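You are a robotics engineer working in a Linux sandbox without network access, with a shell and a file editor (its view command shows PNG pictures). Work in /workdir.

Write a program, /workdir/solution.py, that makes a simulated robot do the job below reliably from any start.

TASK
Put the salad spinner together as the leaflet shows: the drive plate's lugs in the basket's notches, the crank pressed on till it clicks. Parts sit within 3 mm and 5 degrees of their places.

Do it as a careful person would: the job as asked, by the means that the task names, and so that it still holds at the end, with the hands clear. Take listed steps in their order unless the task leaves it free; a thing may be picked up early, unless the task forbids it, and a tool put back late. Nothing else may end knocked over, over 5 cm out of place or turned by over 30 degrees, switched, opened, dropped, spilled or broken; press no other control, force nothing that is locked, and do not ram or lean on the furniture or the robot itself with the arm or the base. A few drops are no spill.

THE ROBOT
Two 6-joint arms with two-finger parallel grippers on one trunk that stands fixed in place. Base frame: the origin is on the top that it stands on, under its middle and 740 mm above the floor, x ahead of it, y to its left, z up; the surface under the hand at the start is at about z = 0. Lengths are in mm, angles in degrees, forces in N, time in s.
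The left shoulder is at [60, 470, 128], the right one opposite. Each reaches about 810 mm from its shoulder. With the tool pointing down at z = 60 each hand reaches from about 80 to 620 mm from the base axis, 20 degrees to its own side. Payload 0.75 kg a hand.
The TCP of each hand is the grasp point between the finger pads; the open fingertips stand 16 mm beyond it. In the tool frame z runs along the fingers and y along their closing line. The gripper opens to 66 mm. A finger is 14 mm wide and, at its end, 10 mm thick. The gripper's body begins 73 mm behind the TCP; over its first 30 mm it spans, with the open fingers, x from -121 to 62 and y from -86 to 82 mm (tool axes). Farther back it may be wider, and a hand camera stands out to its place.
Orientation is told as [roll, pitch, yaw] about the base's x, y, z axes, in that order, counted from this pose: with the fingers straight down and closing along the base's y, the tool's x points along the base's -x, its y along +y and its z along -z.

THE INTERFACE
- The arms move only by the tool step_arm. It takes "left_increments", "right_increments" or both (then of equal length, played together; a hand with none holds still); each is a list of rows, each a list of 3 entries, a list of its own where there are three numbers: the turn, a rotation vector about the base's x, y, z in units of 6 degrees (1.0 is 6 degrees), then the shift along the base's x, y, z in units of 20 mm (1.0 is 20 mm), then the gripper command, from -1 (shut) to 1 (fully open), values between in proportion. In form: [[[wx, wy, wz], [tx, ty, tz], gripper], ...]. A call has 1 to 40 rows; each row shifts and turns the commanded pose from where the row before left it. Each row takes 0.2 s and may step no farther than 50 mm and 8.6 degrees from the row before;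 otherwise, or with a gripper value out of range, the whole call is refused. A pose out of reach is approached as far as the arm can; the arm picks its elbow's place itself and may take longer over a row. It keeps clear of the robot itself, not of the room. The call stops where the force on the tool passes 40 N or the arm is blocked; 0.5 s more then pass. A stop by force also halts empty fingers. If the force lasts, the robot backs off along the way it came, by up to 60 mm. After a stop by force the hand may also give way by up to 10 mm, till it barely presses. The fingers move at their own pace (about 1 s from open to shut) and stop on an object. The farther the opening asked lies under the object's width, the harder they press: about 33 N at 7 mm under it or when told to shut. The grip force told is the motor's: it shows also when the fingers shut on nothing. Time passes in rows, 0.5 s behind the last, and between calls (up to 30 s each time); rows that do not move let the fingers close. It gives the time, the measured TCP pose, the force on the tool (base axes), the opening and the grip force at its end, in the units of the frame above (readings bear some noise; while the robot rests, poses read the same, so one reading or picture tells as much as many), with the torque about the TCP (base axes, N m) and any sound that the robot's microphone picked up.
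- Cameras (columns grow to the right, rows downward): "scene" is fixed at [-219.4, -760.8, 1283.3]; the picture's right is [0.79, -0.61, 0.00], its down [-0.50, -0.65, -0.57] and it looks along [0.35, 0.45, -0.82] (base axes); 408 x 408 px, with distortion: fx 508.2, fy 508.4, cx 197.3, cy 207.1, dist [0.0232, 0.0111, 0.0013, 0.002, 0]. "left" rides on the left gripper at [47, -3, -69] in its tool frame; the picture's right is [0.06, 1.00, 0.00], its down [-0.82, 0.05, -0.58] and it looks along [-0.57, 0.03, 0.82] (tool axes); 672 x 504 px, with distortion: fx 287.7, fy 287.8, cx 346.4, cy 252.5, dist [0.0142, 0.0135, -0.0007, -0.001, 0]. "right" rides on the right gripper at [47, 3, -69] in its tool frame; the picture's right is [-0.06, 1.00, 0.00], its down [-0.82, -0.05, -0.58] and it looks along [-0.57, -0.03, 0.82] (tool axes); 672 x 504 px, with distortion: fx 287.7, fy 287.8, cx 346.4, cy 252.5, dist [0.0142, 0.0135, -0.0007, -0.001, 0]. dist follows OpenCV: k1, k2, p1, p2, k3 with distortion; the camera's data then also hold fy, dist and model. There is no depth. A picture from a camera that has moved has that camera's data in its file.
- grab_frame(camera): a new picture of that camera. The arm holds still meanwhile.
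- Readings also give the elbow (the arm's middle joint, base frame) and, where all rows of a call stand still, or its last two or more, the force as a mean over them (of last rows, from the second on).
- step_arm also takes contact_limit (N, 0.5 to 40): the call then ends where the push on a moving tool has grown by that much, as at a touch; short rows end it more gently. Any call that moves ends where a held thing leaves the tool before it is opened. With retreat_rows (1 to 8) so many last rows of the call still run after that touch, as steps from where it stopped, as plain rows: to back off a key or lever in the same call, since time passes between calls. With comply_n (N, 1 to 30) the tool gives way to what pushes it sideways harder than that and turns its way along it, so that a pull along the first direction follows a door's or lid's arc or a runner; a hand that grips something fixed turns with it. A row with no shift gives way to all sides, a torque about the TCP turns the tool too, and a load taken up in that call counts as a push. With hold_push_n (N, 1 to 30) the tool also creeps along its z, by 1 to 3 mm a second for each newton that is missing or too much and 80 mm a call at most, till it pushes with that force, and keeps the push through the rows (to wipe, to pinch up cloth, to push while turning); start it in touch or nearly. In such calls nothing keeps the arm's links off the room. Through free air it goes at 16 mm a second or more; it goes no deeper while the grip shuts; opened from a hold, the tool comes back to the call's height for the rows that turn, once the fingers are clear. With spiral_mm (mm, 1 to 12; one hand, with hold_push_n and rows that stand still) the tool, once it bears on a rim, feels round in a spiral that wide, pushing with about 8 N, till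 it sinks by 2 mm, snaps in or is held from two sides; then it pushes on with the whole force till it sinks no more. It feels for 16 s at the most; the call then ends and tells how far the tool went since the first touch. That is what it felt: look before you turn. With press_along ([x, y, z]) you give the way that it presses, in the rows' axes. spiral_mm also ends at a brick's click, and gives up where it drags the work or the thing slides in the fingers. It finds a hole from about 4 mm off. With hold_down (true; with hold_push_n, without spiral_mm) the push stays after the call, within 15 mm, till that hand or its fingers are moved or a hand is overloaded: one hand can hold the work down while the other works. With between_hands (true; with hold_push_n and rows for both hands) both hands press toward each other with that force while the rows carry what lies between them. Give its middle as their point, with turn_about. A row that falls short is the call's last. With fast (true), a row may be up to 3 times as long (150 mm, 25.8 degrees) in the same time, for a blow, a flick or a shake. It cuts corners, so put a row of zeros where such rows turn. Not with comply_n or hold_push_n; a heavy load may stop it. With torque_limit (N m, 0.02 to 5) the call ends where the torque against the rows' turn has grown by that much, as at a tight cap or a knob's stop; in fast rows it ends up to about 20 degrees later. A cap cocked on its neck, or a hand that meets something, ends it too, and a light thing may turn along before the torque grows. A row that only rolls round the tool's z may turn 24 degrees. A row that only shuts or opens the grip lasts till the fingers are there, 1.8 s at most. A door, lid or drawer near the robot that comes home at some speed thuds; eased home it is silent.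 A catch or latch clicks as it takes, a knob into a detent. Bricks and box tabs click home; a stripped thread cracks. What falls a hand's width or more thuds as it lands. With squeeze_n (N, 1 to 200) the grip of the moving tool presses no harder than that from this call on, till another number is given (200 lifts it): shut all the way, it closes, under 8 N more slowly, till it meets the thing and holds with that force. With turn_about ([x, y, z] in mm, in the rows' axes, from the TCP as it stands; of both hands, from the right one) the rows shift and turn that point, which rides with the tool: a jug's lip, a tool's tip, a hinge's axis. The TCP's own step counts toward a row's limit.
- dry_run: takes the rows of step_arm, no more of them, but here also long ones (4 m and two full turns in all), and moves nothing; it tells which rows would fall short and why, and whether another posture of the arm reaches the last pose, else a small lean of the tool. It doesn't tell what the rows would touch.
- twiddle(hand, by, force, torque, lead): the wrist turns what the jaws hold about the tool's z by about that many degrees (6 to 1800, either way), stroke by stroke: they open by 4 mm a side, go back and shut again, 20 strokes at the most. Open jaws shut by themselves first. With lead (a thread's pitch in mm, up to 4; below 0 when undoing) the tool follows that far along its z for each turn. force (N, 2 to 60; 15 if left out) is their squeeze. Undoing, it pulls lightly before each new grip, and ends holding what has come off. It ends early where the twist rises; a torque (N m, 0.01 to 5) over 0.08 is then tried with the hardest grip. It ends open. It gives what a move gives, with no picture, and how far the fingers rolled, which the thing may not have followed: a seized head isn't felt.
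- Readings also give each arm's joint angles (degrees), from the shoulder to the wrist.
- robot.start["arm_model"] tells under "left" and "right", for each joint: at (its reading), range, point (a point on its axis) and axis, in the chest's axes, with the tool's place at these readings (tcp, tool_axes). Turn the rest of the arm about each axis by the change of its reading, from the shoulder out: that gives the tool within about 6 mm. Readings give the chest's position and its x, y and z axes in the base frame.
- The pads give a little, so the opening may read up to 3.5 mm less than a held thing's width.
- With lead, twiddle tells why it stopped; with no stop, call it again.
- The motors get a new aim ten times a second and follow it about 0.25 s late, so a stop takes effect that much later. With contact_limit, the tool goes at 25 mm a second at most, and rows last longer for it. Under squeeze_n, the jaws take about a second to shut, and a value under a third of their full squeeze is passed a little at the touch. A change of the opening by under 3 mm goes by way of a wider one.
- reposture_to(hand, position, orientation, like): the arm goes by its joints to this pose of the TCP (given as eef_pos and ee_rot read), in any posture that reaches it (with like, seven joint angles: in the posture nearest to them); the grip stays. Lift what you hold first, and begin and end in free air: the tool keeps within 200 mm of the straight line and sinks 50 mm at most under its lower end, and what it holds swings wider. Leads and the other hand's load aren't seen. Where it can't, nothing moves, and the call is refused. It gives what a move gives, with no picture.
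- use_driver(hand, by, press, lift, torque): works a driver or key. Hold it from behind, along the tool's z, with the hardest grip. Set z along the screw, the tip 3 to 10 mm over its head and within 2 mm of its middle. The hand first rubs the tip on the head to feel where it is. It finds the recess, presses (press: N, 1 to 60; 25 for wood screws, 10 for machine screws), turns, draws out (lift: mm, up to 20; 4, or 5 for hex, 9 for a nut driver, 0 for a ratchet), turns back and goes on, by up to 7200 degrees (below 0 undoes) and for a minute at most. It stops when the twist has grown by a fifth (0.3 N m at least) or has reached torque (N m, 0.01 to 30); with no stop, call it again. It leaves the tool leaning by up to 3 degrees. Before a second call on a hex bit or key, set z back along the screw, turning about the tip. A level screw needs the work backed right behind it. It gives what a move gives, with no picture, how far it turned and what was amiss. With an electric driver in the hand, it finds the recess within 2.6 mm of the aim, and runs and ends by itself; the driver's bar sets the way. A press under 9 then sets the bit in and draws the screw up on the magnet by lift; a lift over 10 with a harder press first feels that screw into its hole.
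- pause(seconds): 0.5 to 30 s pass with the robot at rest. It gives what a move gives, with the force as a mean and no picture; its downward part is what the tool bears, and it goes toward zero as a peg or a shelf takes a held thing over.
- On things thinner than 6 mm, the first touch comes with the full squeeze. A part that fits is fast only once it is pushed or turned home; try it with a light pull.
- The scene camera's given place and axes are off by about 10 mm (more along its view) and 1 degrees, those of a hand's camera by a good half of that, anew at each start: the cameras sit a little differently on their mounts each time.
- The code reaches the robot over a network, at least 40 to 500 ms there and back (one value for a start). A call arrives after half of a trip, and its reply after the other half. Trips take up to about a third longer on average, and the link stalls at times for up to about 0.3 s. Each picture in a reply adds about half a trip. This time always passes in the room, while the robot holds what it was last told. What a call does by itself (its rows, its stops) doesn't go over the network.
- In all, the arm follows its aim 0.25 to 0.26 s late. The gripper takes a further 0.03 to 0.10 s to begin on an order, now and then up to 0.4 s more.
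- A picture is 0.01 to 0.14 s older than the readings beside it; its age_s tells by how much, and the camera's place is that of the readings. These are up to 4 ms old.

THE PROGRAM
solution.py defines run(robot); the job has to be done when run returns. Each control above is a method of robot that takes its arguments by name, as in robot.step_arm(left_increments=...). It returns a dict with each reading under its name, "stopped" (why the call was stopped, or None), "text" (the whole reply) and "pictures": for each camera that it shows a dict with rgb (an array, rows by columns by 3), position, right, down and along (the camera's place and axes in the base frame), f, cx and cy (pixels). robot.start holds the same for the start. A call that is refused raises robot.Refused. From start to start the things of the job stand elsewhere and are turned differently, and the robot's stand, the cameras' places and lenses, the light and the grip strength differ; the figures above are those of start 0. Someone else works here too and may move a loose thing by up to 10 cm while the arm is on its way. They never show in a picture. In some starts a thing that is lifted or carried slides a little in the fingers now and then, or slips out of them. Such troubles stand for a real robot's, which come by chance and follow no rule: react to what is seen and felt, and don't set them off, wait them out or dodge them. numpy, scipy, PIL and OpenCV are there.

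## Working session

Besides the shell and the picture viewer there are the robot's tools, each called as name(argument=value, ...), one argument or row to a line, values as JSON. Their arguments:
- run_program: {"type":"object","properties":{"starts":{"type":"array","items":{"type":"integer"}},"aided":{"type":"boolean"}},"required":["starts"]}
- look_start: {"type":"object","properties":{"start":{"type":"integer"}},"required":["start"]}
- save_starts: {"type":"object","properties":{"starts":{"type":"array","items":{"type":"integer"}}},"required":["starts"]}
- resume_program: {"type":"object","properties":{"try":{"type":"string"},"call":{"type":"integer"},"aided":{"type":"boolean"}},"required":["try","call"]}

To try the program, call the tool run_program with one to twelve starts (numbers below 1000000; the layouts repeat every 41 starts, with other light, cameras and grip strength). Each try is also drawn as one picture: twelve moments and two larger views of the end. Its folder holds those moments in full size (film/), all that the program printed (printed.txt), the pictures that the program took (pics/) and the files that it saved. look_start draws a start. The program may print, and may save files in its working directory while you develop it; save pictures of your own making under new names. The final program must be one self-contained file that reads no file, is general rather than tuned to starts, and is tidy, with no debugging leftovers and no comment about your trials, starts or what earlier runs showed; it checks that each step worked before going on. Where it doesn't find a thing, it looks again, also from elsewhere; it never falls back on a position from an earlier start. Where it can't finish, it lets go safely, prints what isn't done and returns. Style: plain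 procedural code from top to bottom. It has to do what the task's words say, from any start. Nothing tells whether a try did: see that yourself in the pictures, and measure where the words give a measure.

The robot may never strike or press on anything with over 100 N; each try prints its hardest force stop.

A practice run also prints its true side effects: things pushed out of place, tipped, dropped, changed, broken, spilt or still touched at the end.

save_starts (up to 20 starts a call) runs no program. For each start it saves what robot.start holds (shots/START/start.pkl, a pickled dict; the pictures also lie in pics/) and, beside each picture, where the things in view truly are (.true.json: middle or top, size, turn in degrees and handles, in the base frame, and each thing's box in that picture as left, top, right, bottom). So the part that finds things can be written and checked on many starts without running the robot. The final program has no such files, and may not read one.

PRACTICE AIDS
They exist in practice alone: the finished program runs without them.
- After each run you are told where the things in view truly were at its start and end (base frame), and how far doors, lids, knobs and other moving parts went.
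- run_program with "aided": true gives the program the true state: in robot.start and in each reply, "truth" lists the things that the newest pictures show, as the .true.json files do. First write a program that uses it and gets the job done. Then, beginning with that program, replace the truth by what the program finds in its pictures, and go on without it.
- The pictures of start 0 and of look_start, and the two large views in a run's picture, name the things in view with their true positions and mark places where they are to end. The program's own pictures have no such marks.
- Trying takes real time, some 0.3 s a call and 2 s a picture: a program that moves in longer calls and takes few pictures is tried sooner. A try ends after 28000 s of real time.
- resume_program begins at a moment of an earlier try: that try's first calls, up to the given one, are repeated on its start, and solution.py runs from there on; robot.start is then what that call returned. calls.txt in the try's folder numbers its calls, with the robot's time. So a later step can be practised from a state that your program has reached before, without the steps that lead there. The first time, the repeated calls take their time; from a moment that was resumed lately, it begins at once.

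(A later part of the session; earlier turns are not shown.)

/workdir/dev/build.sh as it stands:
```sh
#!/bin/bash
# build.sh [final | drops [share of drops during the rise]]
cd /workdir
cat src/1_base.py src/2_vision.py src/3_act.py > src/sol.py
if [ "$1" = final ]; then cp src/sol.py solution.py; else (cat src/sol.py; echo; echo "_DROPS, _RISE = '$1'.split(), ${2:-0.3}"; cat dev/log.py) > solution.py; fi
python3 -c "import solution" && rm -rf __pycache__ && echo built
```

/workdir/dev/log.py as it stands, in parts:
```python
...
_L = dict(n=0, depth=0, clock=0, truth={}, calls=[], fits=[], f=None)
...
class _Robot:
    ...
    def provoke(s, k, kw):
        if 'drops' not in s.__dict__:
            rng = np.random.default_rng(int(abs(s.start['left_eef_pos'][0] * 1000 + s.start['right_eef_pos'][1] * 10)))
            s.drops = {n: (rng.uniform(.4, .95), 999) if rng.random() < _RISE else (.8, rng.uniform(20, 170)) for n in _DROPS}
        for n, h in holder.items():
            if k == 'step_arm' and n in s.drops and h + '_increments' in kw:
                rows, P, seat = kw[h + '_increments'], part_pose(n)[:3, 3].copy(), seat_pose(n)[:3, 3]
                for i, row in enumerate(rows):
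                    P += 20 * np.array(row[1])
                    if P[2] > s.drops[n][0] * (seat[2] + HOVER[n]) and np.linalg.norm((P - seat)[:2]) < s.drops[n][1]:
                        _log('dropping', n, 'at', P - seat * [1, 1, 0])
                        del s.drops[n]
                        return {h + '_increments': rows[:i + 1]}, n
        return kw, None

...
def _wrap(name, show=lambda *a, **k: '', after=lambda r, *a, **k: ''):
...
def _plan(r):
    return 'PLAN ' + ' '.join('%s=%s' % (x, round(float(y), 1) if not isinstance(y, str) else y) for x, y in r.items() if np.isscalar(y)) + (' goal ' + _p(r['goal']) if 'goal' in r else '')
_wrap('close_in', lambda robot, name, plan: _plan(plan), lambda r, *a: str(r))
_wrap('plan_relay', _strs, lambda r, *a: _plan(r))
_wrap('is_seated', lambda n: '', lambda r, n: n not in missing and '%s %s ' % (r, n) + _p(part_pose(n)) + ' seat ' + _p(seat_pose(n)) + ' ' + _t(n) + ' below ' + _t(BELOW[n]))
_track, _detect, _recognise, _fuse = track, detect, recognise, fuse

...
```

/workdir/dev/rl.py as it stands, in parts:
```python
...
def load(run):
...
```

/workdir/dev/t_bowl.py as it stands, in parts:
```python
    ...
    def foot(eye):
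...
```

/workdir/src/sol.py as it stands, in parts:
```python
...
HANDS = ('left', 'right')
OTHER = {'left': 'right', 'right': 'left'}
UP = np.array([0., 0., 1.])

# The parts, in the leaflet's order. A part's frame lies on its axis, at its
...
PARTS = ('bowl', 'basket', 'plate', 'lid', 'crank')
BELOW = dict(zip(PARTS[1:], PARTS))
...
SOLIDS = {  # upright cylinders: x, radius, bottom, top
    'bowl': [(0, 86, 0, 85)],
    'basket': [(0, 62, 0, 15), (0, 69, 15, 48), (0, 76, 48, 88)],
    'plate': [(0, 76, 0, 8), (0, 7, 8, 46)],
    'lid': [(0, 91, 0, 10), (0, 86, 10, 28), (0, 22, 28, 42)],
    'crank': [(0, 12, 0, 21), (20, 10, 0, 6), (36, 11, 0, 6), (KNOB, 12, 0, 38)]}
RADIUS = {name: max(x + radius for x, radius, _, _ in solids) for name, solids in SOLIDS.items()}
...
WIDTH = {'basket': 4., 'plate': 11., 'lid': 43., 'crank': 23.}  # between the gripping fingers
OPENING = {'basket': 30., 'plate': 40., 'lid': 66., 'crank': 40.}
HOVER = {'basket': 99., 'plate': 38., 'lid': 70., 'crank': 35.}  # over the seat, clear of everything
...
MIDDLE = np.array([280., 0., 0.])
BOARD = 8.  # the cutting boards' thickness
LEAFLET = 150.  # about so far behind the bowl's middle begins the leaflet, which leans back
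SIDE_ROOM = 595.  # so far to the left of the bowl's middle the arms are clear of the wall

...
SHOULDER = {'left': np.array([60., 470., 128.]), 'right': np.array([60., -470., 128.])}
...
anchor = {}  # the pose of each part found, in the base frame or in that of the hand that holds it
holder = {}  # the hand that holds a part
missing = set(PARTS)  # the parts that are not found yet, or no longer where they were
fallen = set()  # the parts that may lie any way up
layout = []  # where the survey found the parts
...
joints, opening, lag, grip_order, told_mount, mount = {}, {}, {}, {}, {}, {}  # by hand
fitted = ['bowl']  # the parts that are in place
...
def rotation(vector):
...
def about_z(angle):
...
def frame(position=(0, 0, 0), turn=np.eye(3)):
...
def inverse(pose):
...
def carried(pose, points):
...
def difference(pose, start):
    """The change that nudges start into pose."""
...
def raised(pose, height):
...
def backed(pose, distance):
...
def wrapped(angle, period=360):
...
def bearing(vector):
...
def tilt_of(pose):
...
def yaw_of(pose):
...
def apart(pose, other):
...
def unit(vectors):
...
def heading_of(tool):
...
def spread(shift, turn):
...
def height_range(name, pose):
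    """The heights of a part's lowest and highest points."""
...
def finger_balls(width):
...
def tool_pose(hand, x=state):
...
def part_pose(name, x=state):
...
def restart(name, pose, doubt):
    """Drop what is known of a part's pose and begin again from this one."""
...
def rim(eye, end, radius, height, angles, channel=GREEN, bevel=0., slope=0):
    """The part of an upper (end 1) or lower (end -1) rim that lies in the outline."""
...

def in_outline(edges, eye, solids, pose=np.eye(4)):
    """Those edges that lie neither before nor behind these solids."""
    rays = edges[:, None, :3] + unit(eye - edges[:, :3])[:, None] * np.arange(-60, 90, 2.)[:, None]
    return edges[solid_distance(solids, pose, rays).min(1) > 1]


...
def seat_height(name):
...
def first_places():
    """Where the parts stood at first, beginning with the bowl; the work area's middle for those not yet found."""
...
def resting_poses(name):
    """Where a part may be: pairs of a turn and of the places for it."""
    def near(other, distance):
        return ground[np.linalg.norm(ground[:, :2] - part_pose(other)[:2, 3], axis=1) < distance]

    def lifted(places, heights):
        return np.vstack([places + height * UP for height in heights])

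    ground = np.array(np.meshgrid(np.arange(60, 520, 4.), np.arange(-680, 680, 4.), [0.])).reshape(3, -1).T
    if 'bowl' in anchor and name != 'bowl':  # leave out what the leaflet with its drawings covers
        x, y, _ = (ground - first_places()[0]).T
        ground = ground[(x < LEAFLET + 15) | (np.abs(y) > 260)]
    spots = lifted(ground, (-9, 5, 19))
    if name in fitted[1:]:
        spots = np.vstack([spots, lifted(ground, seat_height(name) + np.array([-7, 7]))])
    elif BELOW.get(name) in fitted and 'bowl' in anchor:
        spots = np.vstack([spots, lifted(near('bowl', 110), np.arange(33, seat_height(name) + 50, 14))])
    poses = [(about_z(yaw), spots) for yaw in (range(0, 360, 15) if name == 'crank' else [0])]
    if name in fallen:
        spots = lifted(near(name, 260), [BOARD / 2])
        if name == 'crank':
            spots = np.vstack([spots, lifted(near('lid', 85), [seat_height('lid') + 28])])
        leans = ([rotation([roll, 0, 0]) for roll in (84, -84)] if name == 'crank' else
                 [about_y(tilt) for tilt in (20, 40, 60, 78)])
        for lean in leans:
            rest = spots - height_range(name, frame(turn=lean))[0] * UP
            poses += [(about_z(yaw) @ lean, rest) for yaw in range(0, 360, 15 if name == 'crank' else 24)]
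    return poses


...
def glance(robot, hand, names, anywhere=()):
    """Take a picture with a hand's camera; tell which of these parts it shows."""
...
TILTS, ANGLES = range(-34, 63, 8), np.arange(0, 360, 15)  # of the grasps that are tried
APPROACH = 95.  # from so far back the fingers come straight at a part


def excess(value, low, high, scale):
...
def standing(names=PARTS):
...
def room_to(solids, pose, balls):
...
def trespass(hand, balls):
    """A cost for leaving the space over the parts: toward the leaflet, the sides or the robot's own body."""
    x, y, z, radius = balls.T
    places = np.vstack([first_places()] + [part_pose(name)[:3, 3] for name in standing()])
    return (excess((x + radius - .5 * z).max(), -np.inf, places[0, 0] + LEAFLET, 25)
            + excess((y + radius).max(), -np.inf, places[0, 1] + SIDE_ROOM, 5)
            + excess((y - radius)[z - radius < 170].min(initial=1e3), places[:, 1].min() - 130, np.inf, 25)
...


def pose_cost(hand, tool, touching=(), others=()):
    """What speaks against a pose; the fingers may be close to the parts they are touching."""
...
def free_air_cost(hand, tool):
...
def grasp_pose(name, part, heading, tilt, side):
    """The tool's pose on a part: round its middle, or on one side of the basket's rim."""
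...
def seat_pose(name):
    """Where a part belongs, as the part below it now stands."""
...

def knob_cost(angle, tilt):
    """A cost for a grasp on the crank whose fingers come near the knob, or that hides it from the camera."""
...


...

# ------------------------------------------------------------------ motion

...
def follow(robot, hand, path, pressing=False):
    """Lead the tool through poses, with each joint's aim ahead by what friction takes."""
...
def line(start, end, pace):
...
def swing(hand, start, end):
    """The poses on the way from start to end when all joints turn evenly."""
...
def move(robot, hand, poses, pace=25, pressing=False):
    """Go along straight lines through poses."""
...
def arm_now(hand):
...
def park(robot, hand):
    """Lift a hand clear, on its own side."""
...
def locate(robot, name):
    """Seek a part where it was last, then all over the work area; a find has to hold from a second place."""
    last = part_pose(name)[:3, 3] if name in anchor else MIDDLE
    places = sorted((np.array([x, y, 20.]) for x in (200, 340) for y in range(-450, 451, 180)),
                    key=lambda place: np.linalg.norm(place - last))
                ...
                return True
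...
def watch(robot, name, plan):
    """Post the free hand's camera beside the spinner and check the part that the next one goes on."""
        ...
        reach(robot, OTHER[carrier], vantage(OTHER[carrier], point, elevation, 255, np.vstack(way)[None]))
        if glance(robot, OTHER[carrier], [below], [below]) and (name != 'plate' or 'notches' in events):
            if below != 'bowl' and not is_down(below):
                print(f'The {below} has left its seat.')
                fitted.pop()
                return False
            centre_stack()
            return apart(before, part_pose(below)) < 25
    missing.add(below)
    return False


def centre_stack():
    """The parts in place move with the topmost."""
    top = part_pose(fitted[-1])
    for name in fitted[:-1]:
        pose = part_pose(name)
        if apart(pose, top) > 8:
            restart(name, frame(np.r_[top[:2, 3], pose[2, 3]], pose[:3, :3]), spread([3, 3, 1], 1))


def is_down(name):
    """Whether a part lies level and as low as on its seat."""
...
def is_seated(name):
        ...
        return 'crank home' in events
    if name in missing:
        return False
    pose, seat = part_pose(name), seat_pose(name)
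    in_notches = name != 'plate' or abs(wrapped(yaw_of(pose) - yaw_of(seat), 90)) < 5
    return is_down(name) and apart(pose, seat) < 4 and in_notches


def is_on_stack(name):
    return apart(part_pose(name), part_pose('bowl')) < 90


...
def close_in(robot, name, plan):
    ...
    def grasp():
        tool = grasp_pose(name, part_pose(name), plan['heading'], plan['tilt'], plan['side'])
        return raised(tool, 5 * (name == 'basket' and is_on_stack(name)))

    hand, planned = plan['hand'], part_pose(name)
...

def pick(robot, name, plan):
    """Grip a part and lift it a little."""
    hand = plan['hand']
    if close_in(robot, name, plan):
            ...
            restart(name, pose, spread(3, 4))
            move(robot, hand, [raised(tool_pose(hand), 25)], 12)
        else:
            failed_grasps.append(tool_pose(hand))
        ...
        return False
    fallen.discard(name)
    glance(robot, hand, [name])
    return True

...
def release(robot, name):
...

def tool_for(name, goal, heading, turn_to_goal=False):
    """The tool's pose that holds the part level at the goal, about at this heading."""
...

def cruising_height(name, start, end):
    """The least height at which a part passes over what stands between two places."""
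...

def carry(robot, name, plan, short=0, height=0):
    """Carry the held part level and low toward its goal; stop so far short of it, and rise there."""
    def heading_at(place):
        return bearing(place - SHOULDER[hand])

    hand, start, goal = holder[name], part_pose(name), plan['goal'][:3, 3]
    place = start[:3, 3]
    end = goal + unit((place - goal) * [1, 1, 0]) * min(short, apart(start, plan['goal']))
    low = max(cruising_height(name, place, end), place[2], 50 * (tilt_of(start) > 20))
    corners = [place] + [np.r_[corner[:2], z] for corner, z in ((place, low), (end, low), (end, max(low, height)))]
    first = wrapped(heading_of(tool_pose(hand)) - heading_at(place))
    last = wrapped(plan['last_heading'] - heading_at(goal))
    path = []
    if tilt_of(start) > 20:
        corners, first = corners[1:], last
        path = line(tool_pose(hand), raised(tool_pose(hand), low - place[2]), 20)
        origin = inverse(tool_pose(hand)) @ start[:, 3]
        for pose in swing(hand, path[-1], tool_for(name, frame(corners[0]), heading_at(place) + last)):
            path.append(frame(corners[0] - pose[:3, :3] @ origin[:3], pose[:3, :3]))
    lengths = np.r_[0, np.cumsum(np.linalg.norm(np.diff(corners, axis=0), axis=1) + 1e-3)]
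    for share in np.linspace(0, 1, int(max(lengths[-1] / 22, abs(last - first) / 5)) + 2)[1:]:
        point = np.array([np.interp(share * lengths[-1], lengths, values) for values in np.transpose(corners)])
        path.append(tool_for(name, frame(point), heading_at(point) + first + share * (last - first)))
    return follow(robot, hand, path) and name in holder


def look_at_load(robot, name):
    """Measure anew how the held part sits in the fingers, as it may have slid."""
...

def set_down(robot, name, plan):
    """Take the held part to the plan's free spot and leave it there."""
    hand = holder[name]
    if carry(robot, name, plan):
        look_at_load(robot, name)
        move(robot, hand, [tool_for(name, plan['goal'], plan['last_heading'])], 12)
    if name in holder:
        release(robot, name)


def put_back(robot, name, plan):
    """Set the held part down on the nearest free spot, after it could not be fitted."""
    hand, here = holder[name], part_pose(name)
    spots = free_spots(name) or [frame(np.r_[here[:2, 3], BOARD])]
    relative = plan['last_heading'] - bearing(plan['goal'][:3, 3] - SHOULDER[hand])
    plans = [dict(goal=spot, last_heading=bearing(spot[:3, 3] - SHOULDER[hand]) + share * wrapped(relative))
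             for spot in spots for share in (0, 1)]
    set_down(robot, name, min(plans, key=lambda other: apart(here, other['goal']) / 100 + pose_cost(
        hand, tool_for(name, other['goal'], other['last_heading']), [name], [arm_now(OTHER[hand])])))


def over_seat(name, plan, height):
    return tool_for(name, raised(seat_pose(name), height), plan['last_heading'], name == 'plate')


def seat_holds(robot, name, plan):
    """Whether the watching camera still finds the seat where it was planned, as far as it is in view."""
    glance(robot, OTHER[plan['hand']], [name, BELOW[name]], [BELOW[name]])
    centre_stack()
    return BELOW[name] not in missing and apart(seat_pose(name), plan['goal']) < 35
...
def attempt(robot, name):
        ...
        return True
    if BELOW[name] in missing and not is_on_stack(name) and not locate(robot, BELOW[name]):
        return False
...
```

```bash
cd /workdir; cp -r src dev/src_v2; python3 - <<'E'
def sub(f,a,b,c=1):
    s=open(f).read(); assert s.count(a)>=1,(f,a); open(f,'w').write(s.replace(a,b,c))
def between(f,a,b,new):
    s=open(f).read(); i=s.index(a); j=s.index(b,i); open(f,'w').write(s[:i]+new+s[j:])
V,A,B='src/2_vision.py','src/3_act.py','src/1_base.py'
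sub(B,"BOARD = 8.  # the cutting boards' thickness\n","BOARD = 8.  # the cutting boards' thickness\nGROUND = 6.  # a part is set down at this height, on a board or on the table\n")
sub(A,"np.inf, places[0, 0] + LEAFLET, 25)","np.inf, max(places[0, 0] + LEAFLET, places[:, 0].max() + 15), 15)")
between(A,"def knob_cost(","# ------------------------------------------------------------------ motion",'''def crank_cost(stance, angle, tilt):
    """A cost for a grasp on the crank that comes near the knob, hides it from the camera, or meets the hub askew."""
    tool = stance @ grasp_pose('crank', LEVEL, angle, tilt, 0)
    fingers = np.vstack([finger_balls(WIDTH['crank']), finger_balls(OPENING['crank'])])
    room, along = room_to(SOLIDS['crank'][3:], inverse(tool), fingers), tool[2, 1] ** 2
    return (excess(room, 6, np.inf, 4) + 50 * along * (1 - along)
            + 1.2 * abs(np.sin(np.radians(angle))) + .3 * (np.cos(np.radians(angle)) < 0))


def grasp_costs(name, pose, lift, angles=ANGLES):
    """For each hand, tilt and side, the costs of the grasps round a part that stands so and is lifted so high."""
    def cost(hand, tilt, side, angle):
        tool = grasp_pose(name, pose, yaw_of(pose) + angle, tilt, side)
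        return (pose_cost(hand, tool, [name] + (fitted if is_on_stack(pose) else []))
                + max(free_air_cost(hand, raised(tool, lift)), free_air_cost(hand, backed(tool, APPROACH)))
                + 8 * sum(np.linalg.norm(difference(tool, failed)) < 20 for failed in failed_grasps))

    return dict(pose=pose, costs={
        grasp: np.array([cost(*grasp, angle) if angle in angles else np.inf for angle in ANGLES])
        for grasp in product(HANDS, TILTS, (1, -1) if name == 'basket' else (0,))})


def plan_carry(name, start, goal, turn_costs=0 * ANGLES, stance=LEVEL):
    """The best hand and grasp for taking a part from start to goal, both as given by grasp_costs.

    Both are poses of the stance, a frame in the part. It may end turned from the goal by any
    of the ANGLES, at the cost that turn_costs gives.
    """
    headings, last_headings = (yaw_of(end['pose']) + ANGLES for end in (start, goal))
    steps = np.arange(len(ANGLES))
    turning = (wrapped(last_headings - headings[:, None]) / 100) ** 2 + np.array(turn_costs)[steps - steps[:, None]]
    plans = []
    for (hand, tilt, side), costs in start['costs'].items():
        if name == 'crank':
            costs = [cost + crank_cost(stance, angle, tilt) if cost < HOPELESS else cost
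                     for angle, cost in zip(ANGLES, costs)]
        total = np.array(costs)[:, None] + goal['costs'][hand, tilt, side] + turning + ((tilt - 14) / 20) ** 2
        first, last = np.unravel_index(total.argmin(), total.shape)
        plans.append(dict(cost=total.min(), hand=hand, tilt=tilt, side=side, heading=headings[first],
                          last_heading=last_headings[last], goal=goal['pose'], stance=stance))
    return cheapest(plans)


def cheapest(plans):
    return min(plans, key=lambda plan: plan['cost'], default=dict(cost=np.inf))


def turns_by(step):
    return np.where(ANGLES % step, np.inf, 0)


def free_spots(name):
    """Places round the bowl where a part can be set down, clear of the others."""
    spots = [frame(part_pose('bowl')[:3, 3] * [1, 1, 0] + about_z(angle) @ [distance, 0, GROUND])
             for angle in (90, -90, 120, -120, 150, -150) for distance in (200, 280)]
    return [spot for spot in spots if spot[0, 3] > 110
            and all(np.linalg.norm(spot[:2, 3] - shoulder[:2]) > 125 + RADIUS[name] for shoulder in SHOULDER.values())
            and all(apart(spot, part_pose(other)) > RADIUS[name] + RADIUS[other] + 12
                    for other in standing() if other != name)][:6]


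def plan_relay(name, start, seat):
    """The best way to take a part to a free spot, counting the way on from there to its seat."""
    stops = [grasp_costs(name, spot, 90) for spot in free_spots(name)]
    return cheapest(plan_carry(name, start, stop, 0 * ANGLES + DETOUR + plan_carry(name, stop, seat)['cost'])
                    for stop in stops)


def crank_stance(pose, lean):
    """For a crank on its side, the frame that is level when it is rolled about its arm till it leans so far."""
    hub = frame(14 * UP)
    return hub @ frame(turn=rotation([-lean * np.sign(pose[2, 1]), 0, 0])) @ inverse(hub)


def grounded(stance, pose):
    """The crank's stance, levelled and set on the ground under a pose."""
    return frame(np.r_[pose[:2, 3], GROUND - height_range('crank', inverse(stance))[0]], about_z(yaw_of(pose)))


def plan_righting(pose):
    """Roll a crank on its side, where it lies, so far up that it settles on its foot."""
    stance = crank_stance(pose, 18)
    start, goal = (grasp_costs('crank', end, 45, (90, 270)) for end in (pose @ stance, grounded(stance, pose @ stance)))
    return plan_carry('crank', start, goal, turns_by(360), stance)


def plan_fetch(pose):
    """Take a crank on its side to a free spot, and lay it down there as is best for righting it."""
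    stance = crank_stance(pose, 90)
    start, plans = grasp_costs('crank', pose @ stance, 90), []
    for spot in free_spots('crank'):
        goal = grounded(stance, spot)
        onward = [np.inf if turn % 30 else plan_righting(goal @ frame(turn=about_z(turn)) @ inverse(stance))['cost']
                  for turn in ANGLES]
        plans.append(plan_carry('crank', start, grasp_costs('crank', goal, 90), np.add(onward, DETOUR), stance))
    return cheapest(plans)


def plan_for(name):
    """The best next move for a part: onto its seat, or else to where it can be fitted from."""
    pose = part_pose(name)
    if name == 'crank' and tilt_of(pose) > 50:
        plans = [] if is_on_stack(pose) else [plan_righting(pose)]
        return cheapest(plans + ([plan_fetch(pose)] if cheapest(plans)['cost'] > 2 * DETOUR else []))
    start, seat = grasp_costs(name, pose, 90), grasp_costs(name, seat_pose(name), HOVER[name])
    plans = [] if is_on_stack(pose) else [
        dict(plan_carry(name, start, seat, turns_by(90 if name == 'plate' else 15)), to_seat=True)]
    return cheapest(plans + ([plan_relay(name, start, seat)] if cheapest(plans)['cost'] > DETOUR else []))


''')
sub(A,"APPROACH = 95.  # from so far back the fingers come straight at a part\n","APPROACH = 95.  # from so far back the fingers come straight at a part\nDETOUR, HOPELESS = 7., 120.  # the cost of setting a part down on its way, and of a plan that is not worth trying\n")
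sub(B,"UP = np.array([0., 0., 1.])\n","UP, LEVEL = np.array([0., 0., 1.]), np.eye(4)\n")
sub(V,"def in_outline(edges, eye, solids, pose=np.eye(4)):","def in_outline(edges, eye, solids, pose=LEVEL):")
sub(V,"""        ground = ground[(x < LEAFLET + 15) | (np.abs(y) > 260)]""","""        ground = ground[(x < LEAFLET + (90 if name in fallen else 15)) | (np.abs(y) > 260)]""")
sub(V,"np.arange(60, 520, 4.)","np.arange(60, 580, 4.)")
sub(A,"for x in (200, 340) for y in range(-450, 451, 180))","for x in (190, 310, 430) for y in range(-450, 451, 180))")
between(A,"""        if glance(robot, OTHER[carrier], [below], [below]) and (name != 'plate'""","def is_down(",'''        if glance(robot, OTHER[carrier], [below], [below]) and (name != 'plate' or 'notches' in events):
            return stack_stands() and apart(before, part_pose(below)) < 25
    missing.add(below)
    return False


def stack_stands():
    """Whether the topmost fitted part, as last seen, is still down; those under it have then moved with it."""
    if len(fitted) > 1 and not is_down(fitted[-1]):
        print(f'The {fitted.pop()} has left its seat.')
        return False
    top = part_pose(fitted[-1])
    for name in fitted[:-1]:
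        pose = part_pose(name)
        if apart(pose, top) > 8:
            restart(name, frame(np.r_[top[:2, 3], pose[2, 3]], pose[:3, :3]), spread([3, 3, 1], 1))
    return True


''')
sub(A,"apart(pose, seat) < 4 and in_notches","apart(pose, seat) < 6 and in_notches")
sub(A,"""def is_on_stack(name):
    return apart(part_pose(name), part_pose('bowl')) < 90
""","""def is_on_stack(pose):
    return apart(pose, part_pose('bowl')) < (92 if pose[2, 3] > 40 else 60)
""")
sub(A,"""        tool = grasp_pose(name, part_pose(name), plan['heading'], plan['tilt'], plan['side'])
        return raised(tool, 5 * (name == 'basket' and is_on_stack(name)))
""","""        tool = grasp_pose(name, part_pose(name) @ plan['stance'], plan['heading'], plan['tilt'], plan['side'])
        return raised(tool, 5 * (name == 'basket' and is_on_stack(planned)))
""")
sub(A,"""def pick(robot, name, plan):
    \"\"\"Grip a part and lift it a little.\"\"\"
""","""def way_out(name):
    \"\"\"The shift that takes a part on the ground out from under the spinner's rim.\"\"\"
    pose = part_pose(name)
    if is_on_stack(pose) or height_range(name, pose)[1] > 70:
        return np.zeros(3)
    offsets = [((carried(pose, np.array([x, 0, z])) - part_pose('bowl')[:3, 3]) * [1, 1, 0], radius)
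               for x, radius, bottom, top in SOLIDS[name] for z in (bottom, top)]
    offset, radius = min(offsets, key=lambda pair: np.linalg.norm(pair[0]) - pair[1])
    return unit(offset) * max(0, RADIUS['lid'] + 10 + radius - np.linalg.norm(offset))


def pick(robot, name, plan):
    \"\"\"Grip a part and lift it a little.\"\"\"
""")
sub(A,"""            move(robot, hand, [raised(tool_pose(hand), 25)], 12)
""","""            move(robot, hand, [frame(way_out(name) + 25 * UP) @ tool_pose(hand)], 12)
""")
sub(A,"""    fallen.discard(name)
    glance(robot, hand, [name])
""","""    glance(robot, hand, [name])
""")
between(A,"def tool_for(","def cruising_height(",'''def tool_for(name, plan, goal, heading, turn_step=1):
    """The tool's pose, about at this heading, that holds the part's stance at the goal or whole steps turned from it."""
    grasp = inverse(part_pose(name) @ plan['stance']) @ tool_pose(holder[name])
    turn = turn_step * round((heading - heading_of(goal @ grasp)) / turn_step)
    return goal @ frame(turn=about_z(turn)) @ grasp


''')
between(A,"def carry(","def look_at_load(",'''def carry(robot, name, plan, short=0, height=0):
    """Carry the held part level and low toward its goal; stop so far short of it, and rise there."""
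    def outward(point):
        return bearing(point - SHOULDER[hand])

    def tool_at(point, angle):
        return tool_for(name, plan, frame(point), outward(point) + angle, 1e-3)

    hand, start, goal = holder[name], part_pose(name) @ plan['stance'], plan['goal'][:3, 3]
    place, tool, leans = start[:3, 3], tool_pose(hand), tilt_of(start) > 20
    end = goal + unit((place - goal) * [1, 1, 0]) * min(short, apart(start, plan['goal']))
    low = max(cruising_height(name, place, end), place[2], 50 * leans)
    last = wrapped(plan['last_heading'] - outward(goal))
    first = last if leans else wrapped(heading_of(tool) - outward(place))
    corners = np.array([[*place[:2], low, first], [*end[:2], low, last], [*end[:2], max(low, height), last]])
    path = line(tool, raised(tool, low - place[2]), 22)
    origin = carried(inverse(tool), place)
    for pose in swing(hand, path[-1], tool_at(corners[0, :3], first)):
        path.append(frame(corners[0, :3] - pose[:3, :3] @ origin, pose[:3, :3]))
    for corner, following in zip(corners, corners[1:]):
        count = int(max(np.linalg.norm((following - corner)[:3]) / 22, abs(following[3] - corner[3]) / 5)) + 2
        path += [tool_at(step[:3], step[3]) for step in np.linspace(corner, following, count)[1:]]
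    return follow(robot, hand, path) and name in holder


''')
between(A,"def set_down(","def over_seat(",'''def set_down(robot, name, plan):
    """Take the held part to the plan's spot and leave it there; if the way is barred, where it has got to."""
    hand = holder[name]
    if carry(robot, name, plan):
        look_at_load(robot, name)
        move(robot, hand, [tool_for(name, plan, plan['goal'], plan['last_heading'])], 12)
    elif name in holder:
        pose = part_pose(name)
        room = height_range(name, pose)[0] - cruising_height(name, pose[:3, 3], pose[:3, 3]) + 18
        move(robot, hand, [raised(tool_pose(hand), -max(room, 0))], 12)
    if name in holder:
        release(robot, name)


def put_back(robot, name, plan):
    """Set the held part down on the nearest free spot, after it could not be fitted."""
    def cost(other):
        tool = tool_for(name, other, other['goal'], other['last_heading'])
        return apart(here, other['goal']) / 100 + pose_cost(hand, tool, [name], [arm_now(OTHER[hand])])

    hand, here = holder[name], part_pose(name)
    angle = wrapped(plan['last_heading'] - bearing(plan['goal'][:3, 3] - SHOULDER[hand]))
    spots = free_spots(name) or [frame(first_places()[PARTS.index(name)])]
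    plans = [dict(plan, goal=spot, last_heading=bearing(spot[:3, 3] - SHOULDER[hand]) + share * angle)
             for spot in spots for share in (0, 1)]
    set_down(robot, name, min(plans, key=cost))


''')
sub(A,"    return tool_for(name, raised(seat_pose(name), height), plan['last_heading'], name == 'plate')",
"    return tool_for(name, plan, raised(seat_pose(name), height), plan['last_heading'], 90 if name == 'plate' else 1e-3)")
sub(A,"""    centre_stack()
    return BELOW[name] not in missing and apart(seat_pose(name), plan['goal']) < 35
""","""    return (fitted[-1] == BELOW[name] and BELOW[name] not in missing and stack_stands()
            and apart(seat_pose(name), plan['goal']) < 35)
""")
between(A,"    if BELOW[name] in missing and not is_on_stack(name)","    if name in missing:\n        withdraw",'''    if not is_on_stack(part_pose(name)):
        if BELOW[name] in missing and not locate(robot, BELOW[name]):
            return False
        if not stack_stands():
            return True
    plan = plan_for(name)
    if plan['cost'] > HOPELESS:
        print(f'The {name} lies where no hand can take it.')
        return False
    if not plan.get('to_seat'):
        park(robot, OTHER[plan['hand']])
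        if pick(robot, name, plan):
            set_down(robot, name, plan)
    elif watch(robot, name, plan) and pick(robot, name, plan):
        placed = place(robot, name, plan)
        if name in holder and placed:
            release(robot, name)
        elif name in holder:
            put_back(robot, name, plan)
    else:
        return True
''')
sub(A,"def tool_for(name, plan, goal, heading, turn_step=1):","def tool_for(name, plan, goal, heading, turn_step=1e-3):")
sub(A,"outward(point) + angle, 1e-3)","outward(point) + angle)")
L='dev/log.py'
sub(L,"_wrap('plan_relay', _strs, lambda r, *a: _plan(r))","_wrap('plan_for', lambda *a: '', lambda r, *a: _plan(r) + ' stance %.0f' % (tilt_of(r['stance']) if 'stance' in r else -1))")
sub(L,"_wrap('close_in', lambda robot, name, plan: _plan(plan), lambda r, *a: str(r))","_wrap('close_in', lambda *a: '', lambda r, *a: str(r))")
sub(L,"""            s.drops = {n: (rng.uniform(.4, .95), 999) if rng.random() < _RISE else (.8, rng.uniform(20, 170)) for n in _DROPS}""",
"""            s.queue = [(n, (rng.uniform(.4, .95), 999) if rng.random() < _RISE else (.8, rng.uniform(_NEAR, _FAR))) for n in _DROPS]
        s.drops = dict(s.queue[::-1])""")
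sub(L,"if 'drops' not in s.__dict__:","if 'queue' not in s.__dict__:")
sub(L,"                        del s.drops[n]\n","                        s.queue.remove((n, s.drops[n]))\n")
sub(L,"if k == 'step_arm' and n in s.drops and h + '_increments' in kw:","if k == 'step_arm' and n in s.drops and h + '_increments' in kw and _L.get('placing'):")
sub(L,"_track, _detect, _recognise, _fuse =","""_place = place


def place(*a):
    _L['placing'] = 1
    try:
        return _place(*a)
    finally:
        _L['placing'] = 0


_track, _detect, _recognise, _fuse =""")
sub('dev/build.sh',"_DROPS, _RISE = '$1'.split(), ${2:-0.3}","_DROPS, _RISE, _NEAR, _FAR = '$1'.split(), ${2:-0.3}, ${3:-20}, ${4:-170}")
E
dev/build.sh "crank crank" 0.25
cat > dev/t_fall.py <<'E'
import sys,json,glob,time; sys.path.insert(0,'dev')
from rl import *
import sol as S
from sol import *
_,_,m,tm,_=load('022_start13'); S.mount.update(m)
rng=np.random.default_rng(int(sys.argv[1]))
for k in range(int(sys.argv[2])):
    b=np.array([rng.uniform(240,340),rng.choice([-38,10,10,60,110]),0])
    anchor.clear(); layout.clear(); fitted[:]=PARTS[:4]; missing.clear(); opening.update(left=66,right=66)
    for n in PARTS[:4]: anchor[n]=frame(b+seat_height(n)*UP)
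    layout.extend([b,b+[-30,220,0],b+[-20,-200,0],b+[0,-440,0],b+[0,420,0]])
    while True:
        a,r=rng.uniform(-120,200),rng.uniform(85,260)
        P=frame(b+about_z(a)@[r,0,12],about_z(rng.uniform(0,360))@rotation([rng.choice([90,-90]),0,0]))
        pts=carried(P,np.array([[0,0,0],[0,0,21],[55,0,0],[55,0,38.]]))-b
        if np.hypot(pts[:,0],pts[:,1]).min()>82 and pts[:,0].max()<190 and np.hypot(*P[:2,3])>110: break
    anchor['crank']=P; t0=time.process_time(); p=plan_for('crank')
    print('rel',P[:2,3]-b[:2],'r %.0f'%r,'cost %.0f'%p['cost'],p.get('hand'),'tilt',p.get('tilt'),'stance %.0f'%tilt_of(p['stance']),'head %.0f -> %.0f'%(wrapped(p['heading']),wrapped(p['last_heading'])),'goal',p['goal'][:3,3]-b,'%.0fs'%(time.process_time()-t0),flush=True)
E
(python3 dev/t_fall.py 1 12 & python3 dev/t_fall.py 2 12; wait)
```

```text
built
rel [-78.1  64.2] r 101 cost 30 left tilt 22 stance 90 head -54 -> 0 goal [  0. 200.   4.] 10s
rel [  69.7 -241.1] r 251 cost 22 right tilt 6 stance 90 head 112 -> 30 goal [   0. -280.    4.] 10s
rel [-92.6 153.4] r 179 cost 24 left tilt 14 stance 90 head -61 -> -60 goal [  0. 280.   4.] 10s
rel [ -28.5 -130. ] r 133 cost 24 right tilt 22 stance 90 head 57 -> 60 goal [   0. -280.    4.] 11s
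rel [ 32.7 252.2] r 254 cost 24 left tilt 6 stance 90 head -114 -> -30 goal [  0. 280.   4.] 10s
rel [ 80.  106.9] r 133 cost 28 left tilt -26 stance 90 head 58 -> -60 goal [  0. 280.   4.] 11s
rel [-21.6 101.5] r 104 cost 35 left tilt 22 stance 90 head -67 -> -15 goal [  0. 200.   4.] 10s
rel [  23.9 -192.6] r 194 cost 21 right tilt 14 stance 90 head 100 -> 60 goal [   0. -280.    4.] 10s
rel [-30.7 231.6] r 234 cost 24 left tilt -2 stance 90 head -128 -> -30 goal [-140.   242.5    4. ] 10s
rel [ -52.9 -169.4] r 178 cost 23 right tilt 6 stance 90 head -15 -> 60 goal [   0. -280.    4.] 10s
rel [ 81.1 221.5] r 236 cost 17 left tilt 38 stance 18 head 68 -> 68 goal [ 81.3 222.1   9. ] 10s
rel [-168.    86.2] r 189 cost 34 left tilt -18 stance 90 head 19 -> 75 goal [  0. 280.   4.] 11s
rel [-141.7   97.8] r 172 cost 25 left tilt 22 stance 90 head -21 -> 0 goal [  0. 200.   4.] 11s
rel [-161.8  125.2] r 205 cost 20 left tilt 14 stance 90 head -77 -> -60 goal [  0. 280.   4.] 10s
rel [ 64.8 -79.5] r 103 cost 46 right tilt 30 stance 90 head 134 -> 30 goal [   0. -200.    4.] 10s
rel [ 51.5 -84.9] r 99 cost 30 right tilt 22 stance 90 head 128 -> 60 goal [   0. -280.    4.] 10s
rel [-225.5   50.9] r 231 cost 30 left tilt 22 stance 90 head -56 -> -15 goal [  0. 280.   4.] 11s
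rel [114.   68.5] r 133 cost 30 left tilt -26 stance 90 head 93 -> 60 goal [  0. 280.   4.] 10s
rel [-89.8 127.9] r 156 cost 24 left tilt 14 stance 90 head -109 -> 0 goal [  0. 280.   4.] 10s
rel [-113.1   72.4] r 134 cost 29 left tilt -18 stance 90 head 167 -> -90 goal [  0. 280.   4.] 10s
rel [ 30.2 100.3] r 105 cost 32 left tilt 30 stance 90 head -83 -> -150 goal [  0. 280.   4.] 10s
rel [-110.2  -16.2] r 111 cost 26 left tilt 22 stance 90 head -6 -> -60 goal [  0. 280.   4.] 11s
rel [155.5  69.9] r 170 cost 30 left tilt 14 stance 90 head -137 -> -90 goal [  0. 200.   4.] 11s
rel [-195.6  139.1] r 240 cost 23 left tilt 6 stance 90 head -122 -> -30 goal [  0. 280.   4.] 11s
```

```bash
cd /workdir; ls; wc -l src/*.py solution.py; cat dev/build.sh; cat src/1_base.py
```

```text
dev
pics
runs
shots
solution.py
src
start0
   309 src/1_base.py
   504 src/2_vision.py
   720 src/3_act.py
  1533 src/sol.py
  1719 solution.py
  4785 total
#!/bin/bash
# build.sh [final | drops [share of drops during the rise]]
cd /workdir
cat src/1_base.py src/2_vision.py src/3_act.py > src/sol.py
if [ "$1" = final ]; then cp src/sol.py solution.py; else (cat src/sol.py; echo; echo "_DROPS, _RISE, _NEAR, _FAR = '$1'.split(), ${2:-0.3}, ${3:-20}, ${4:-170}"; cat dev/log.py) > solution.py; fi
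python3 -c "import solution" && rm -rf __pycache__ && echo built
"""Put the salad spinner together: basket, drive plate, lid, crank.

The hand cameras find the parts by fitting edge models to their pictures. A
Kalman filter joins these fits into poses of the parts and, with them, into the
errors of the arms' joint readings. One hand carries each part while the other
hand's camera watches it onto its seat. Lengths are in mm, angles in degrees,
poses are 4 x 4 matrices.
"""
from itertools import product

import cv2
import numpy as np

HANDS = ('left', 'right')
OTHER = {'left': 'right', 'right': 'left'}
UP, LEVEL = np.array([0., 0., 1.]), np.eye(4)

# The parts, in the leaflet's order. A part's frame lies on its axis, at its
# underside; x points to a notch, a lug or the crank's knob.
PARTS = ('bowl', 'basket', 'plate', 'lid', 'crank')
BELOW = dict(zip(PARTS[1:], PARTS))
KNOB = 55.1
SOLIDS = {  # upright cylinders: x, radius, bottom, top
    'bowl': [(0, 86, 0, 85)],
    'basket': [(0, 62, 0, 15), (0, 69, 15, 48), (0, 76, 48, 88)],
    'plate': [(0, 76, 0, 8), (0, 7, 8, 46)],
    'lid': [(0, 91, 0, 10), (0, 86, 10, 28), (0, 22, 28, 42)],
    'crank': [(0, 12, 0, 21), (20, 10, 0, 6), (36, 11, 0, 6), (KNOB, 12, 0, 38)]}
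RADIUS = {name: max(x + radius for x, radius, _, _ in solids) for name, solids in SOLIDS.items()}
PERIOD = {'basket': 20, 'plate': 90, 'crank': 360}  # turn after which the edges look the same
SEAT = {'basket': 7., 'plate': 83., 'lid': -12.5, 'crank': 43.5}  # height over the part below
TIP_HEIGHT = {'basket': 75., 'plate': 22., 'lid': 29.5, 'crank': 7.5}  # of the gripping fingertips
WIDTH = {'basket': 4., 'plate': 11., 'lid': 43., 'crank': 23.}  # between the gripping fingers
OPENING = {'basket': 30., 'plate': 40., 'lid': 66., 'crank': 40.}
HOVER = {'basket': 99., 'plate': 38., 'lid': 70., 'crank': 35.}  # over the seat, clear of everything
ENTRY = {'basket': 20., 'plate': 10., 'lid': 42., 'crank': 19.}  # over the seat, just short of touch
LET_GO = {'basket': 4., 'plate': -2., 'lid': -3., 'crank': 0.}
BASKET_RIM = 74.

# The work area.
MIDDLE = np.array([280., 0., 0.])
BOARD = 8.  # the cutting boards' thickness
GROUND = 6.  # a part is set down at this height, on a board or on the table
LEAFLET = 150.  # about so far behind the bowl's middle begins the leaflet, which leans back
SIDE_ROOM = 595.  # so far to the left of the bowl's middle the arms are clear of the wall

# The arms. Joints: waist, shoulder, elbow, forearm roll, wrist pitch, wrist roll.
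SHOULDER = {'left': np.array([60., 470., 128.]), 'right': np.array([60., -470., 128.])}
RISER, STEP, FOREARM, HAND = 300., 59.5, 300., 199.7
PEDESTAL = [(0, 110, 0, 85), (0, 60, 85, 120)]  # under each shoulder, as in SOLIDS
UPPER_ARM, BEND = np.hypot(RISER, STEP), np.degrees(np.arctan2(STEP, RISER))
PLAY = np.array([.17, .75, .4, .13, .25, .15])  # by so much friction keeps a joint behind its aim

# The gripper, in the tool's frame; y counts from a finger's inner face.
FINGER = np.array([[-25.85, 6.77, -49.76], [-1.42, -.04, 17.13], [8.57, .42, 18.2], [16.49, 19.09, -22.67]])
PAD = np.array([2.5, 0., 13.])
FINGER_BALLS = np.array([[3, 4, 11, 7], [3, 6, 1, 10], [1, 8, -12, 14], [-2, 10, -28, 19], [-5, 12, -50, 24.]])
BODY_BALLS = np.array([[-95, 0, -100, 35], [-50, 0, -120, 30], [48, 0, -85, 28], [0, 62, -90, 28],
                       [0, -62, -90, 28], [0, 0, -100, 45], [0, 0, -160, 45.]])

# The filter's state. An arm has six lasting errors of its joint readings, six
# that change as it moves, and six of its camera's mount; a part has six of its pose.
SLOT = {hand: np.arange(18) + 18 * i for i, hand in enumerate(HANDS)}
SLOT.update({name: np.arange(6) + 36 + 6 * i for i, name in enumerate(PARTS)})
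SWAY = np.array([.06, .08, .08, .12, .12, .12])
ARM_SPREAD = np.r_[2., 1., 1., 3.5, 2., 2.5, SWAY, .4, .4, .6, .25, .25, .25]
state = np.zeros(66)
covariance = np.diag(np.r_[ARM_SPREAD, ARM_SPREAD, np.ones(30)] ** 2)

anchor = {}  # the pose of each part found, in the base frame or in that of the hand that holds it
holder = {}  # the hand that holds a part
missing = set(PARTS)  # the parts that are not found yet, or no longer where they were
fallen = set()  # the parts that may lie any way up
layout = []  # where the survey found the parts
failed_grasps = []
joints, opening, lag, grip_order, told_mount, mount = {}, {}, {}, {}, {}, {}  # by hand
fitted = ['bowl']  # the parts that are in place
events = set()  # 'notches' seen, 'click' heard, 'crank home'


# ---------------------------------------------------------------- geometry

def rotation(vector):
    return cv2.Rodrigues(np.radians(np.array(vector, float)))[0]


def rotation_vector(turn):
    sine = np.array([turn[2, 1] - turn[1, 2], turn[0, 2] - turn[2, 0], turn[1, 0] - turn[0, 1]]) / 2
    size = np.linalg.norm(sine)
    return np.degrees(sine * np.arctan2(size, (np.trace(turn) - 1) / 2) / max(size, 1e-12))


def about_y(angle):
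    return rotation([0, angle, 0])


def about_z(angle):
    return rotation([0, 0, angle])


def frame(position=(0, 0, 0), turn=np.eye(3)):
    pose = np.eye(4)
    pose[:3, :3], pose[:3, 3] = turn, position
    return pose


def inverse(pose):
    return frame(-pose[:3, 3] @ pose[:3, :3], pose[:3, :3].T)


def carried(pose, points):
    return points @ pose[:3, :3].T + pose[:3, 3]


def nudged(pose, change):
    """The pose shifted, and turned about its own origin, in its parent's axes."""
    return frame(pose[:3, 3] + change[:3], rotation(change[3:]) @ pose[:3, :3])


def difference(pose, start):
    """The change that nudges start into pose."""
    return np.r_[pose[:3, 3] - start[:3, 3], rotation_vector(pose[:3, :3] @ start[:3, :3].T)]


def raised(pose, height):
    return frame(height * UP) @ pose


def backed(pose, distance):
    return pose @ frame(-distance * UP)


def wrapped(angle, period=360):
    return (angle + period / 2) % period - period / 2


def bearing(vector):
    return np.degrees(np.arctan2(vector[1], vector[0]))


def tilt_of(pose):
    return np.degrees(np.arccos(np.clip(pose[2, 2], -1, 1)))


def leaning(pose):
    """The least turn that takes the vertical into the pose's z axis."""
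    axis = np.cross(UP, pose[:3, 2])
    return rotation(axis * tilt_of(pose) / max(np.linalg.norm(axis), 1e-9))


def yaw_of(pose):
    return bearing(leaning(pose).T @ pose[:3, 0])


def apart(pose, other):
    return np.linalg.norm(pose[:2, 3] - other[:2, 3])


def unit(vectors):
    return vectors / np.maximum(np.linalg.norm(vectors, axis=-1, keepdims=True), 1e-9)


def aimed(heading, tilt):
    """The tool pointing down, then swung by tilt toward heading; the fingers close across it."""
    return about_z(heading) @ about_y(-tilt) @ np.diag([-1., 1., -1.])


def heading_of(tool):
    return bearing(tool[:3, 1]) - 90


def spread(shift, turn):
    return np.diag(np.r_[np.ones(3) * shift, np.ones(3) * turn] ** 2)


def solid_distance(solids, pose, points):
    """How far each point lies outside some cylinders."""
    x, y, z = np.moveaxis(carried(inverse(pose), points), -1, 0)
    return np.min([np.hypot(np.maximum(np.hypot(x - at, y) - radius, 0), z - np.clip(z, bottom, top))
                   for at, radius, bottom, top in solids], axis=0)


def height_range(name, pose):
    """The heights of a part's lowest and highest points."""
    heights = [pose[2] @ [x, 0, z, 1] + side * radius * np.hypot(*pose[2, :2])
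               for x, radius, bottom, top in SOLIDS[name] for z in (bottom, top) for side in (1, -1)]
    return min(heights), max(heights)


# -------------------------------------------------------------- kinematics

def links(hand, q):
    """The upper arm's corner, the elbow, the wrist, and the tool's pose."""
    waist = about_z(q[0])
    upper, fore = waist @ about_y(q[1]), waist @ about_y(q[1] + q[2])
    corner = SHOULDER[hand] + RISER * upper[:, 2]
    elbow = corner + STEP * upper[:, 0]
    wrist = elbow + FOREARM * fore[:, 2]
    turn = fore @ about_z(q[3]) @ about_y(q[4]) @ about_z(q[5])
    return corner, elbow, wrist, frame(wrist + HAND * turn[:, 2], turn)


def forward(hand, q):
    return links(hand, q)[3]


def joints_for(hand, tool):
    wrist = tool[:3, 3] - HAND * tool[:3, 2] - SHOULDER[hand]
    fold = np.arccos(np.clip((wrist @ wrist - UPPER_ARM ** 2 - FOREARM ** 2) / (2 * UPPER_ARM * FOREARM), -1, 1))
    shoulder = np.degrees(np.arctan2(np.hypot(*wrist[:2]), wrist[2])
                          - np.arctan2(FOREARM * np.sin(fold), UPPER_ARM + FOREARM * np.cos(fold))) - BEND
    elbow = np.degrees(fold) + BEND
    rest = (about_z(bearing(wrist)) @ about_y(shoulder + elbow)).T @ tool[:3, :3]
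    return np.array([bearing(wrist), shoulder, elbow, bearing(rest[:, 2]), tilt_of(rest),
                     bearing([-rest[2, 0], rest[2, 1]])])


def finger_balls(width):
    finger = FINGER_BALLS + [0, width / 2, 0, 0]
    return np.vstack([finger, finger * [1, -1, 1, 1]])


def arm_balls(hand, q):
    """Balls (x, y, z, radius) that cover an arm: ten for the fingers, then the rest."""
    corner, elbow, wrist, tool = links(hand, q)
    local = np.vstack([finger_balls(opening[hand]), BODY_BALLS])
    arm = [corner] + [elbow + (wrist - elbow) * share for share in np.linspace(0, 1, 5)]
    return np.c_[np.vstack([carried(tool, local[:, :3]), arm]), np.r_[local[:, 3], [45] * 6]]


# ------------------------------------------------------------------ filter

def joint_errors(hand, x=state):
    return x[SLOT[hand][:6]] + x[SLOT[hand][6:12]]


def true_joints(hand, x=state):
    return joints[hand] + joint_errors(hand, x)


def tool_pose(hand, x=state):
    return forward(hand, true_joints(hand, x))


def camera_pose(hand, x=state):
    return tool_pose(hand, x) @ nudged(mount[hand], x[SLOT[hand][12:]])


def part_pose(name, x=state):
    pose = nudged(anchor[name], x[SLOT[name]])
    return tool_pose(holder[name], x) @ pose if name in holder else pose


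def restart(name, pose, doubt):
    """Drop what is known of a part's pose and begin again from this one."""
    anchor[name] = inverse(tool_pose(holder[name])) @ pose if name in holder else pose
    state[SLOT[name]] = covariance[SLOT[name]] = covariance[:, SLOT[name]] = 0
    loosen(name, doubt)


def loosen(name, doubt):
    covariance[np.ix_(SLOT[name], SLOT[name])] += doubt


def let_sway(hand, travel):
    """The changing errors of an arm's readings fade into new ones as it travels."""
    kept, slot = np.exp(-travel / 200), SLOT[hand][6:12]
    state[slot] *= kept
    covariance[slot] *= kept
    covariance[:, slot] *= kept
    covariance[slot, slot] += (1 - kept ** 2) * SWAY ** 2


def expected(hand, name, x=state):
    """A part's pose in a camera's frame, and how it depends on the state."""
    def seen(values):
        return inverse(camera_pose(hand, values)) @ part_pose(name, values)

    pose, slope = seen(x), np.zeros((6, len(x)))
    for i in set(np.r_[SLOT[hand], SLOT[name], SLOT[holder.get(name, hand)]]):
        slope[:, i] = difference(seen(x + 1e-3 * (np.arange(len(x)) == i)), pose) * 1e3
    return pose, slope


def contradicts(hand, name, seen, noise):
    pose, slope = expected(hand, name)
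    miss = difference(seen, pose)
    return miss @ np.linalg.solve(slope @ covariance @ slope.T + noise, miss) > 45


def fuse(hand, name, seen, noise):
    """Take in a part's pose as a camera saw it."""
    if name in missing or contradicts(hand, name, seen, noise):
        missing.discard(name)
        pose = camera_pose(hand) @ seen
        if name == 'bowl':
            restart(name, frame(pose[:3, 3] * [1, 1, 0]), spread([50, 50, .3], .1))
        else:
            restart(name, pose, spread(30, 15))
    x = state.copy()
    for _ in range(3):
        pose, slope = expected(hand, name, x)
        gain = covariance @ slope.T @ np.linalg.inv(slope @ covariance @ slope.T + noise)
        x = state + gain @ (difference(seen, pose) + slope @ (x - state))
    state[:] = x
    kept = np.eye(len(x)) - gain @ slope
    covariance[:] = kept @ covariance @ kept.T + gain @ noise @ gain.T
```

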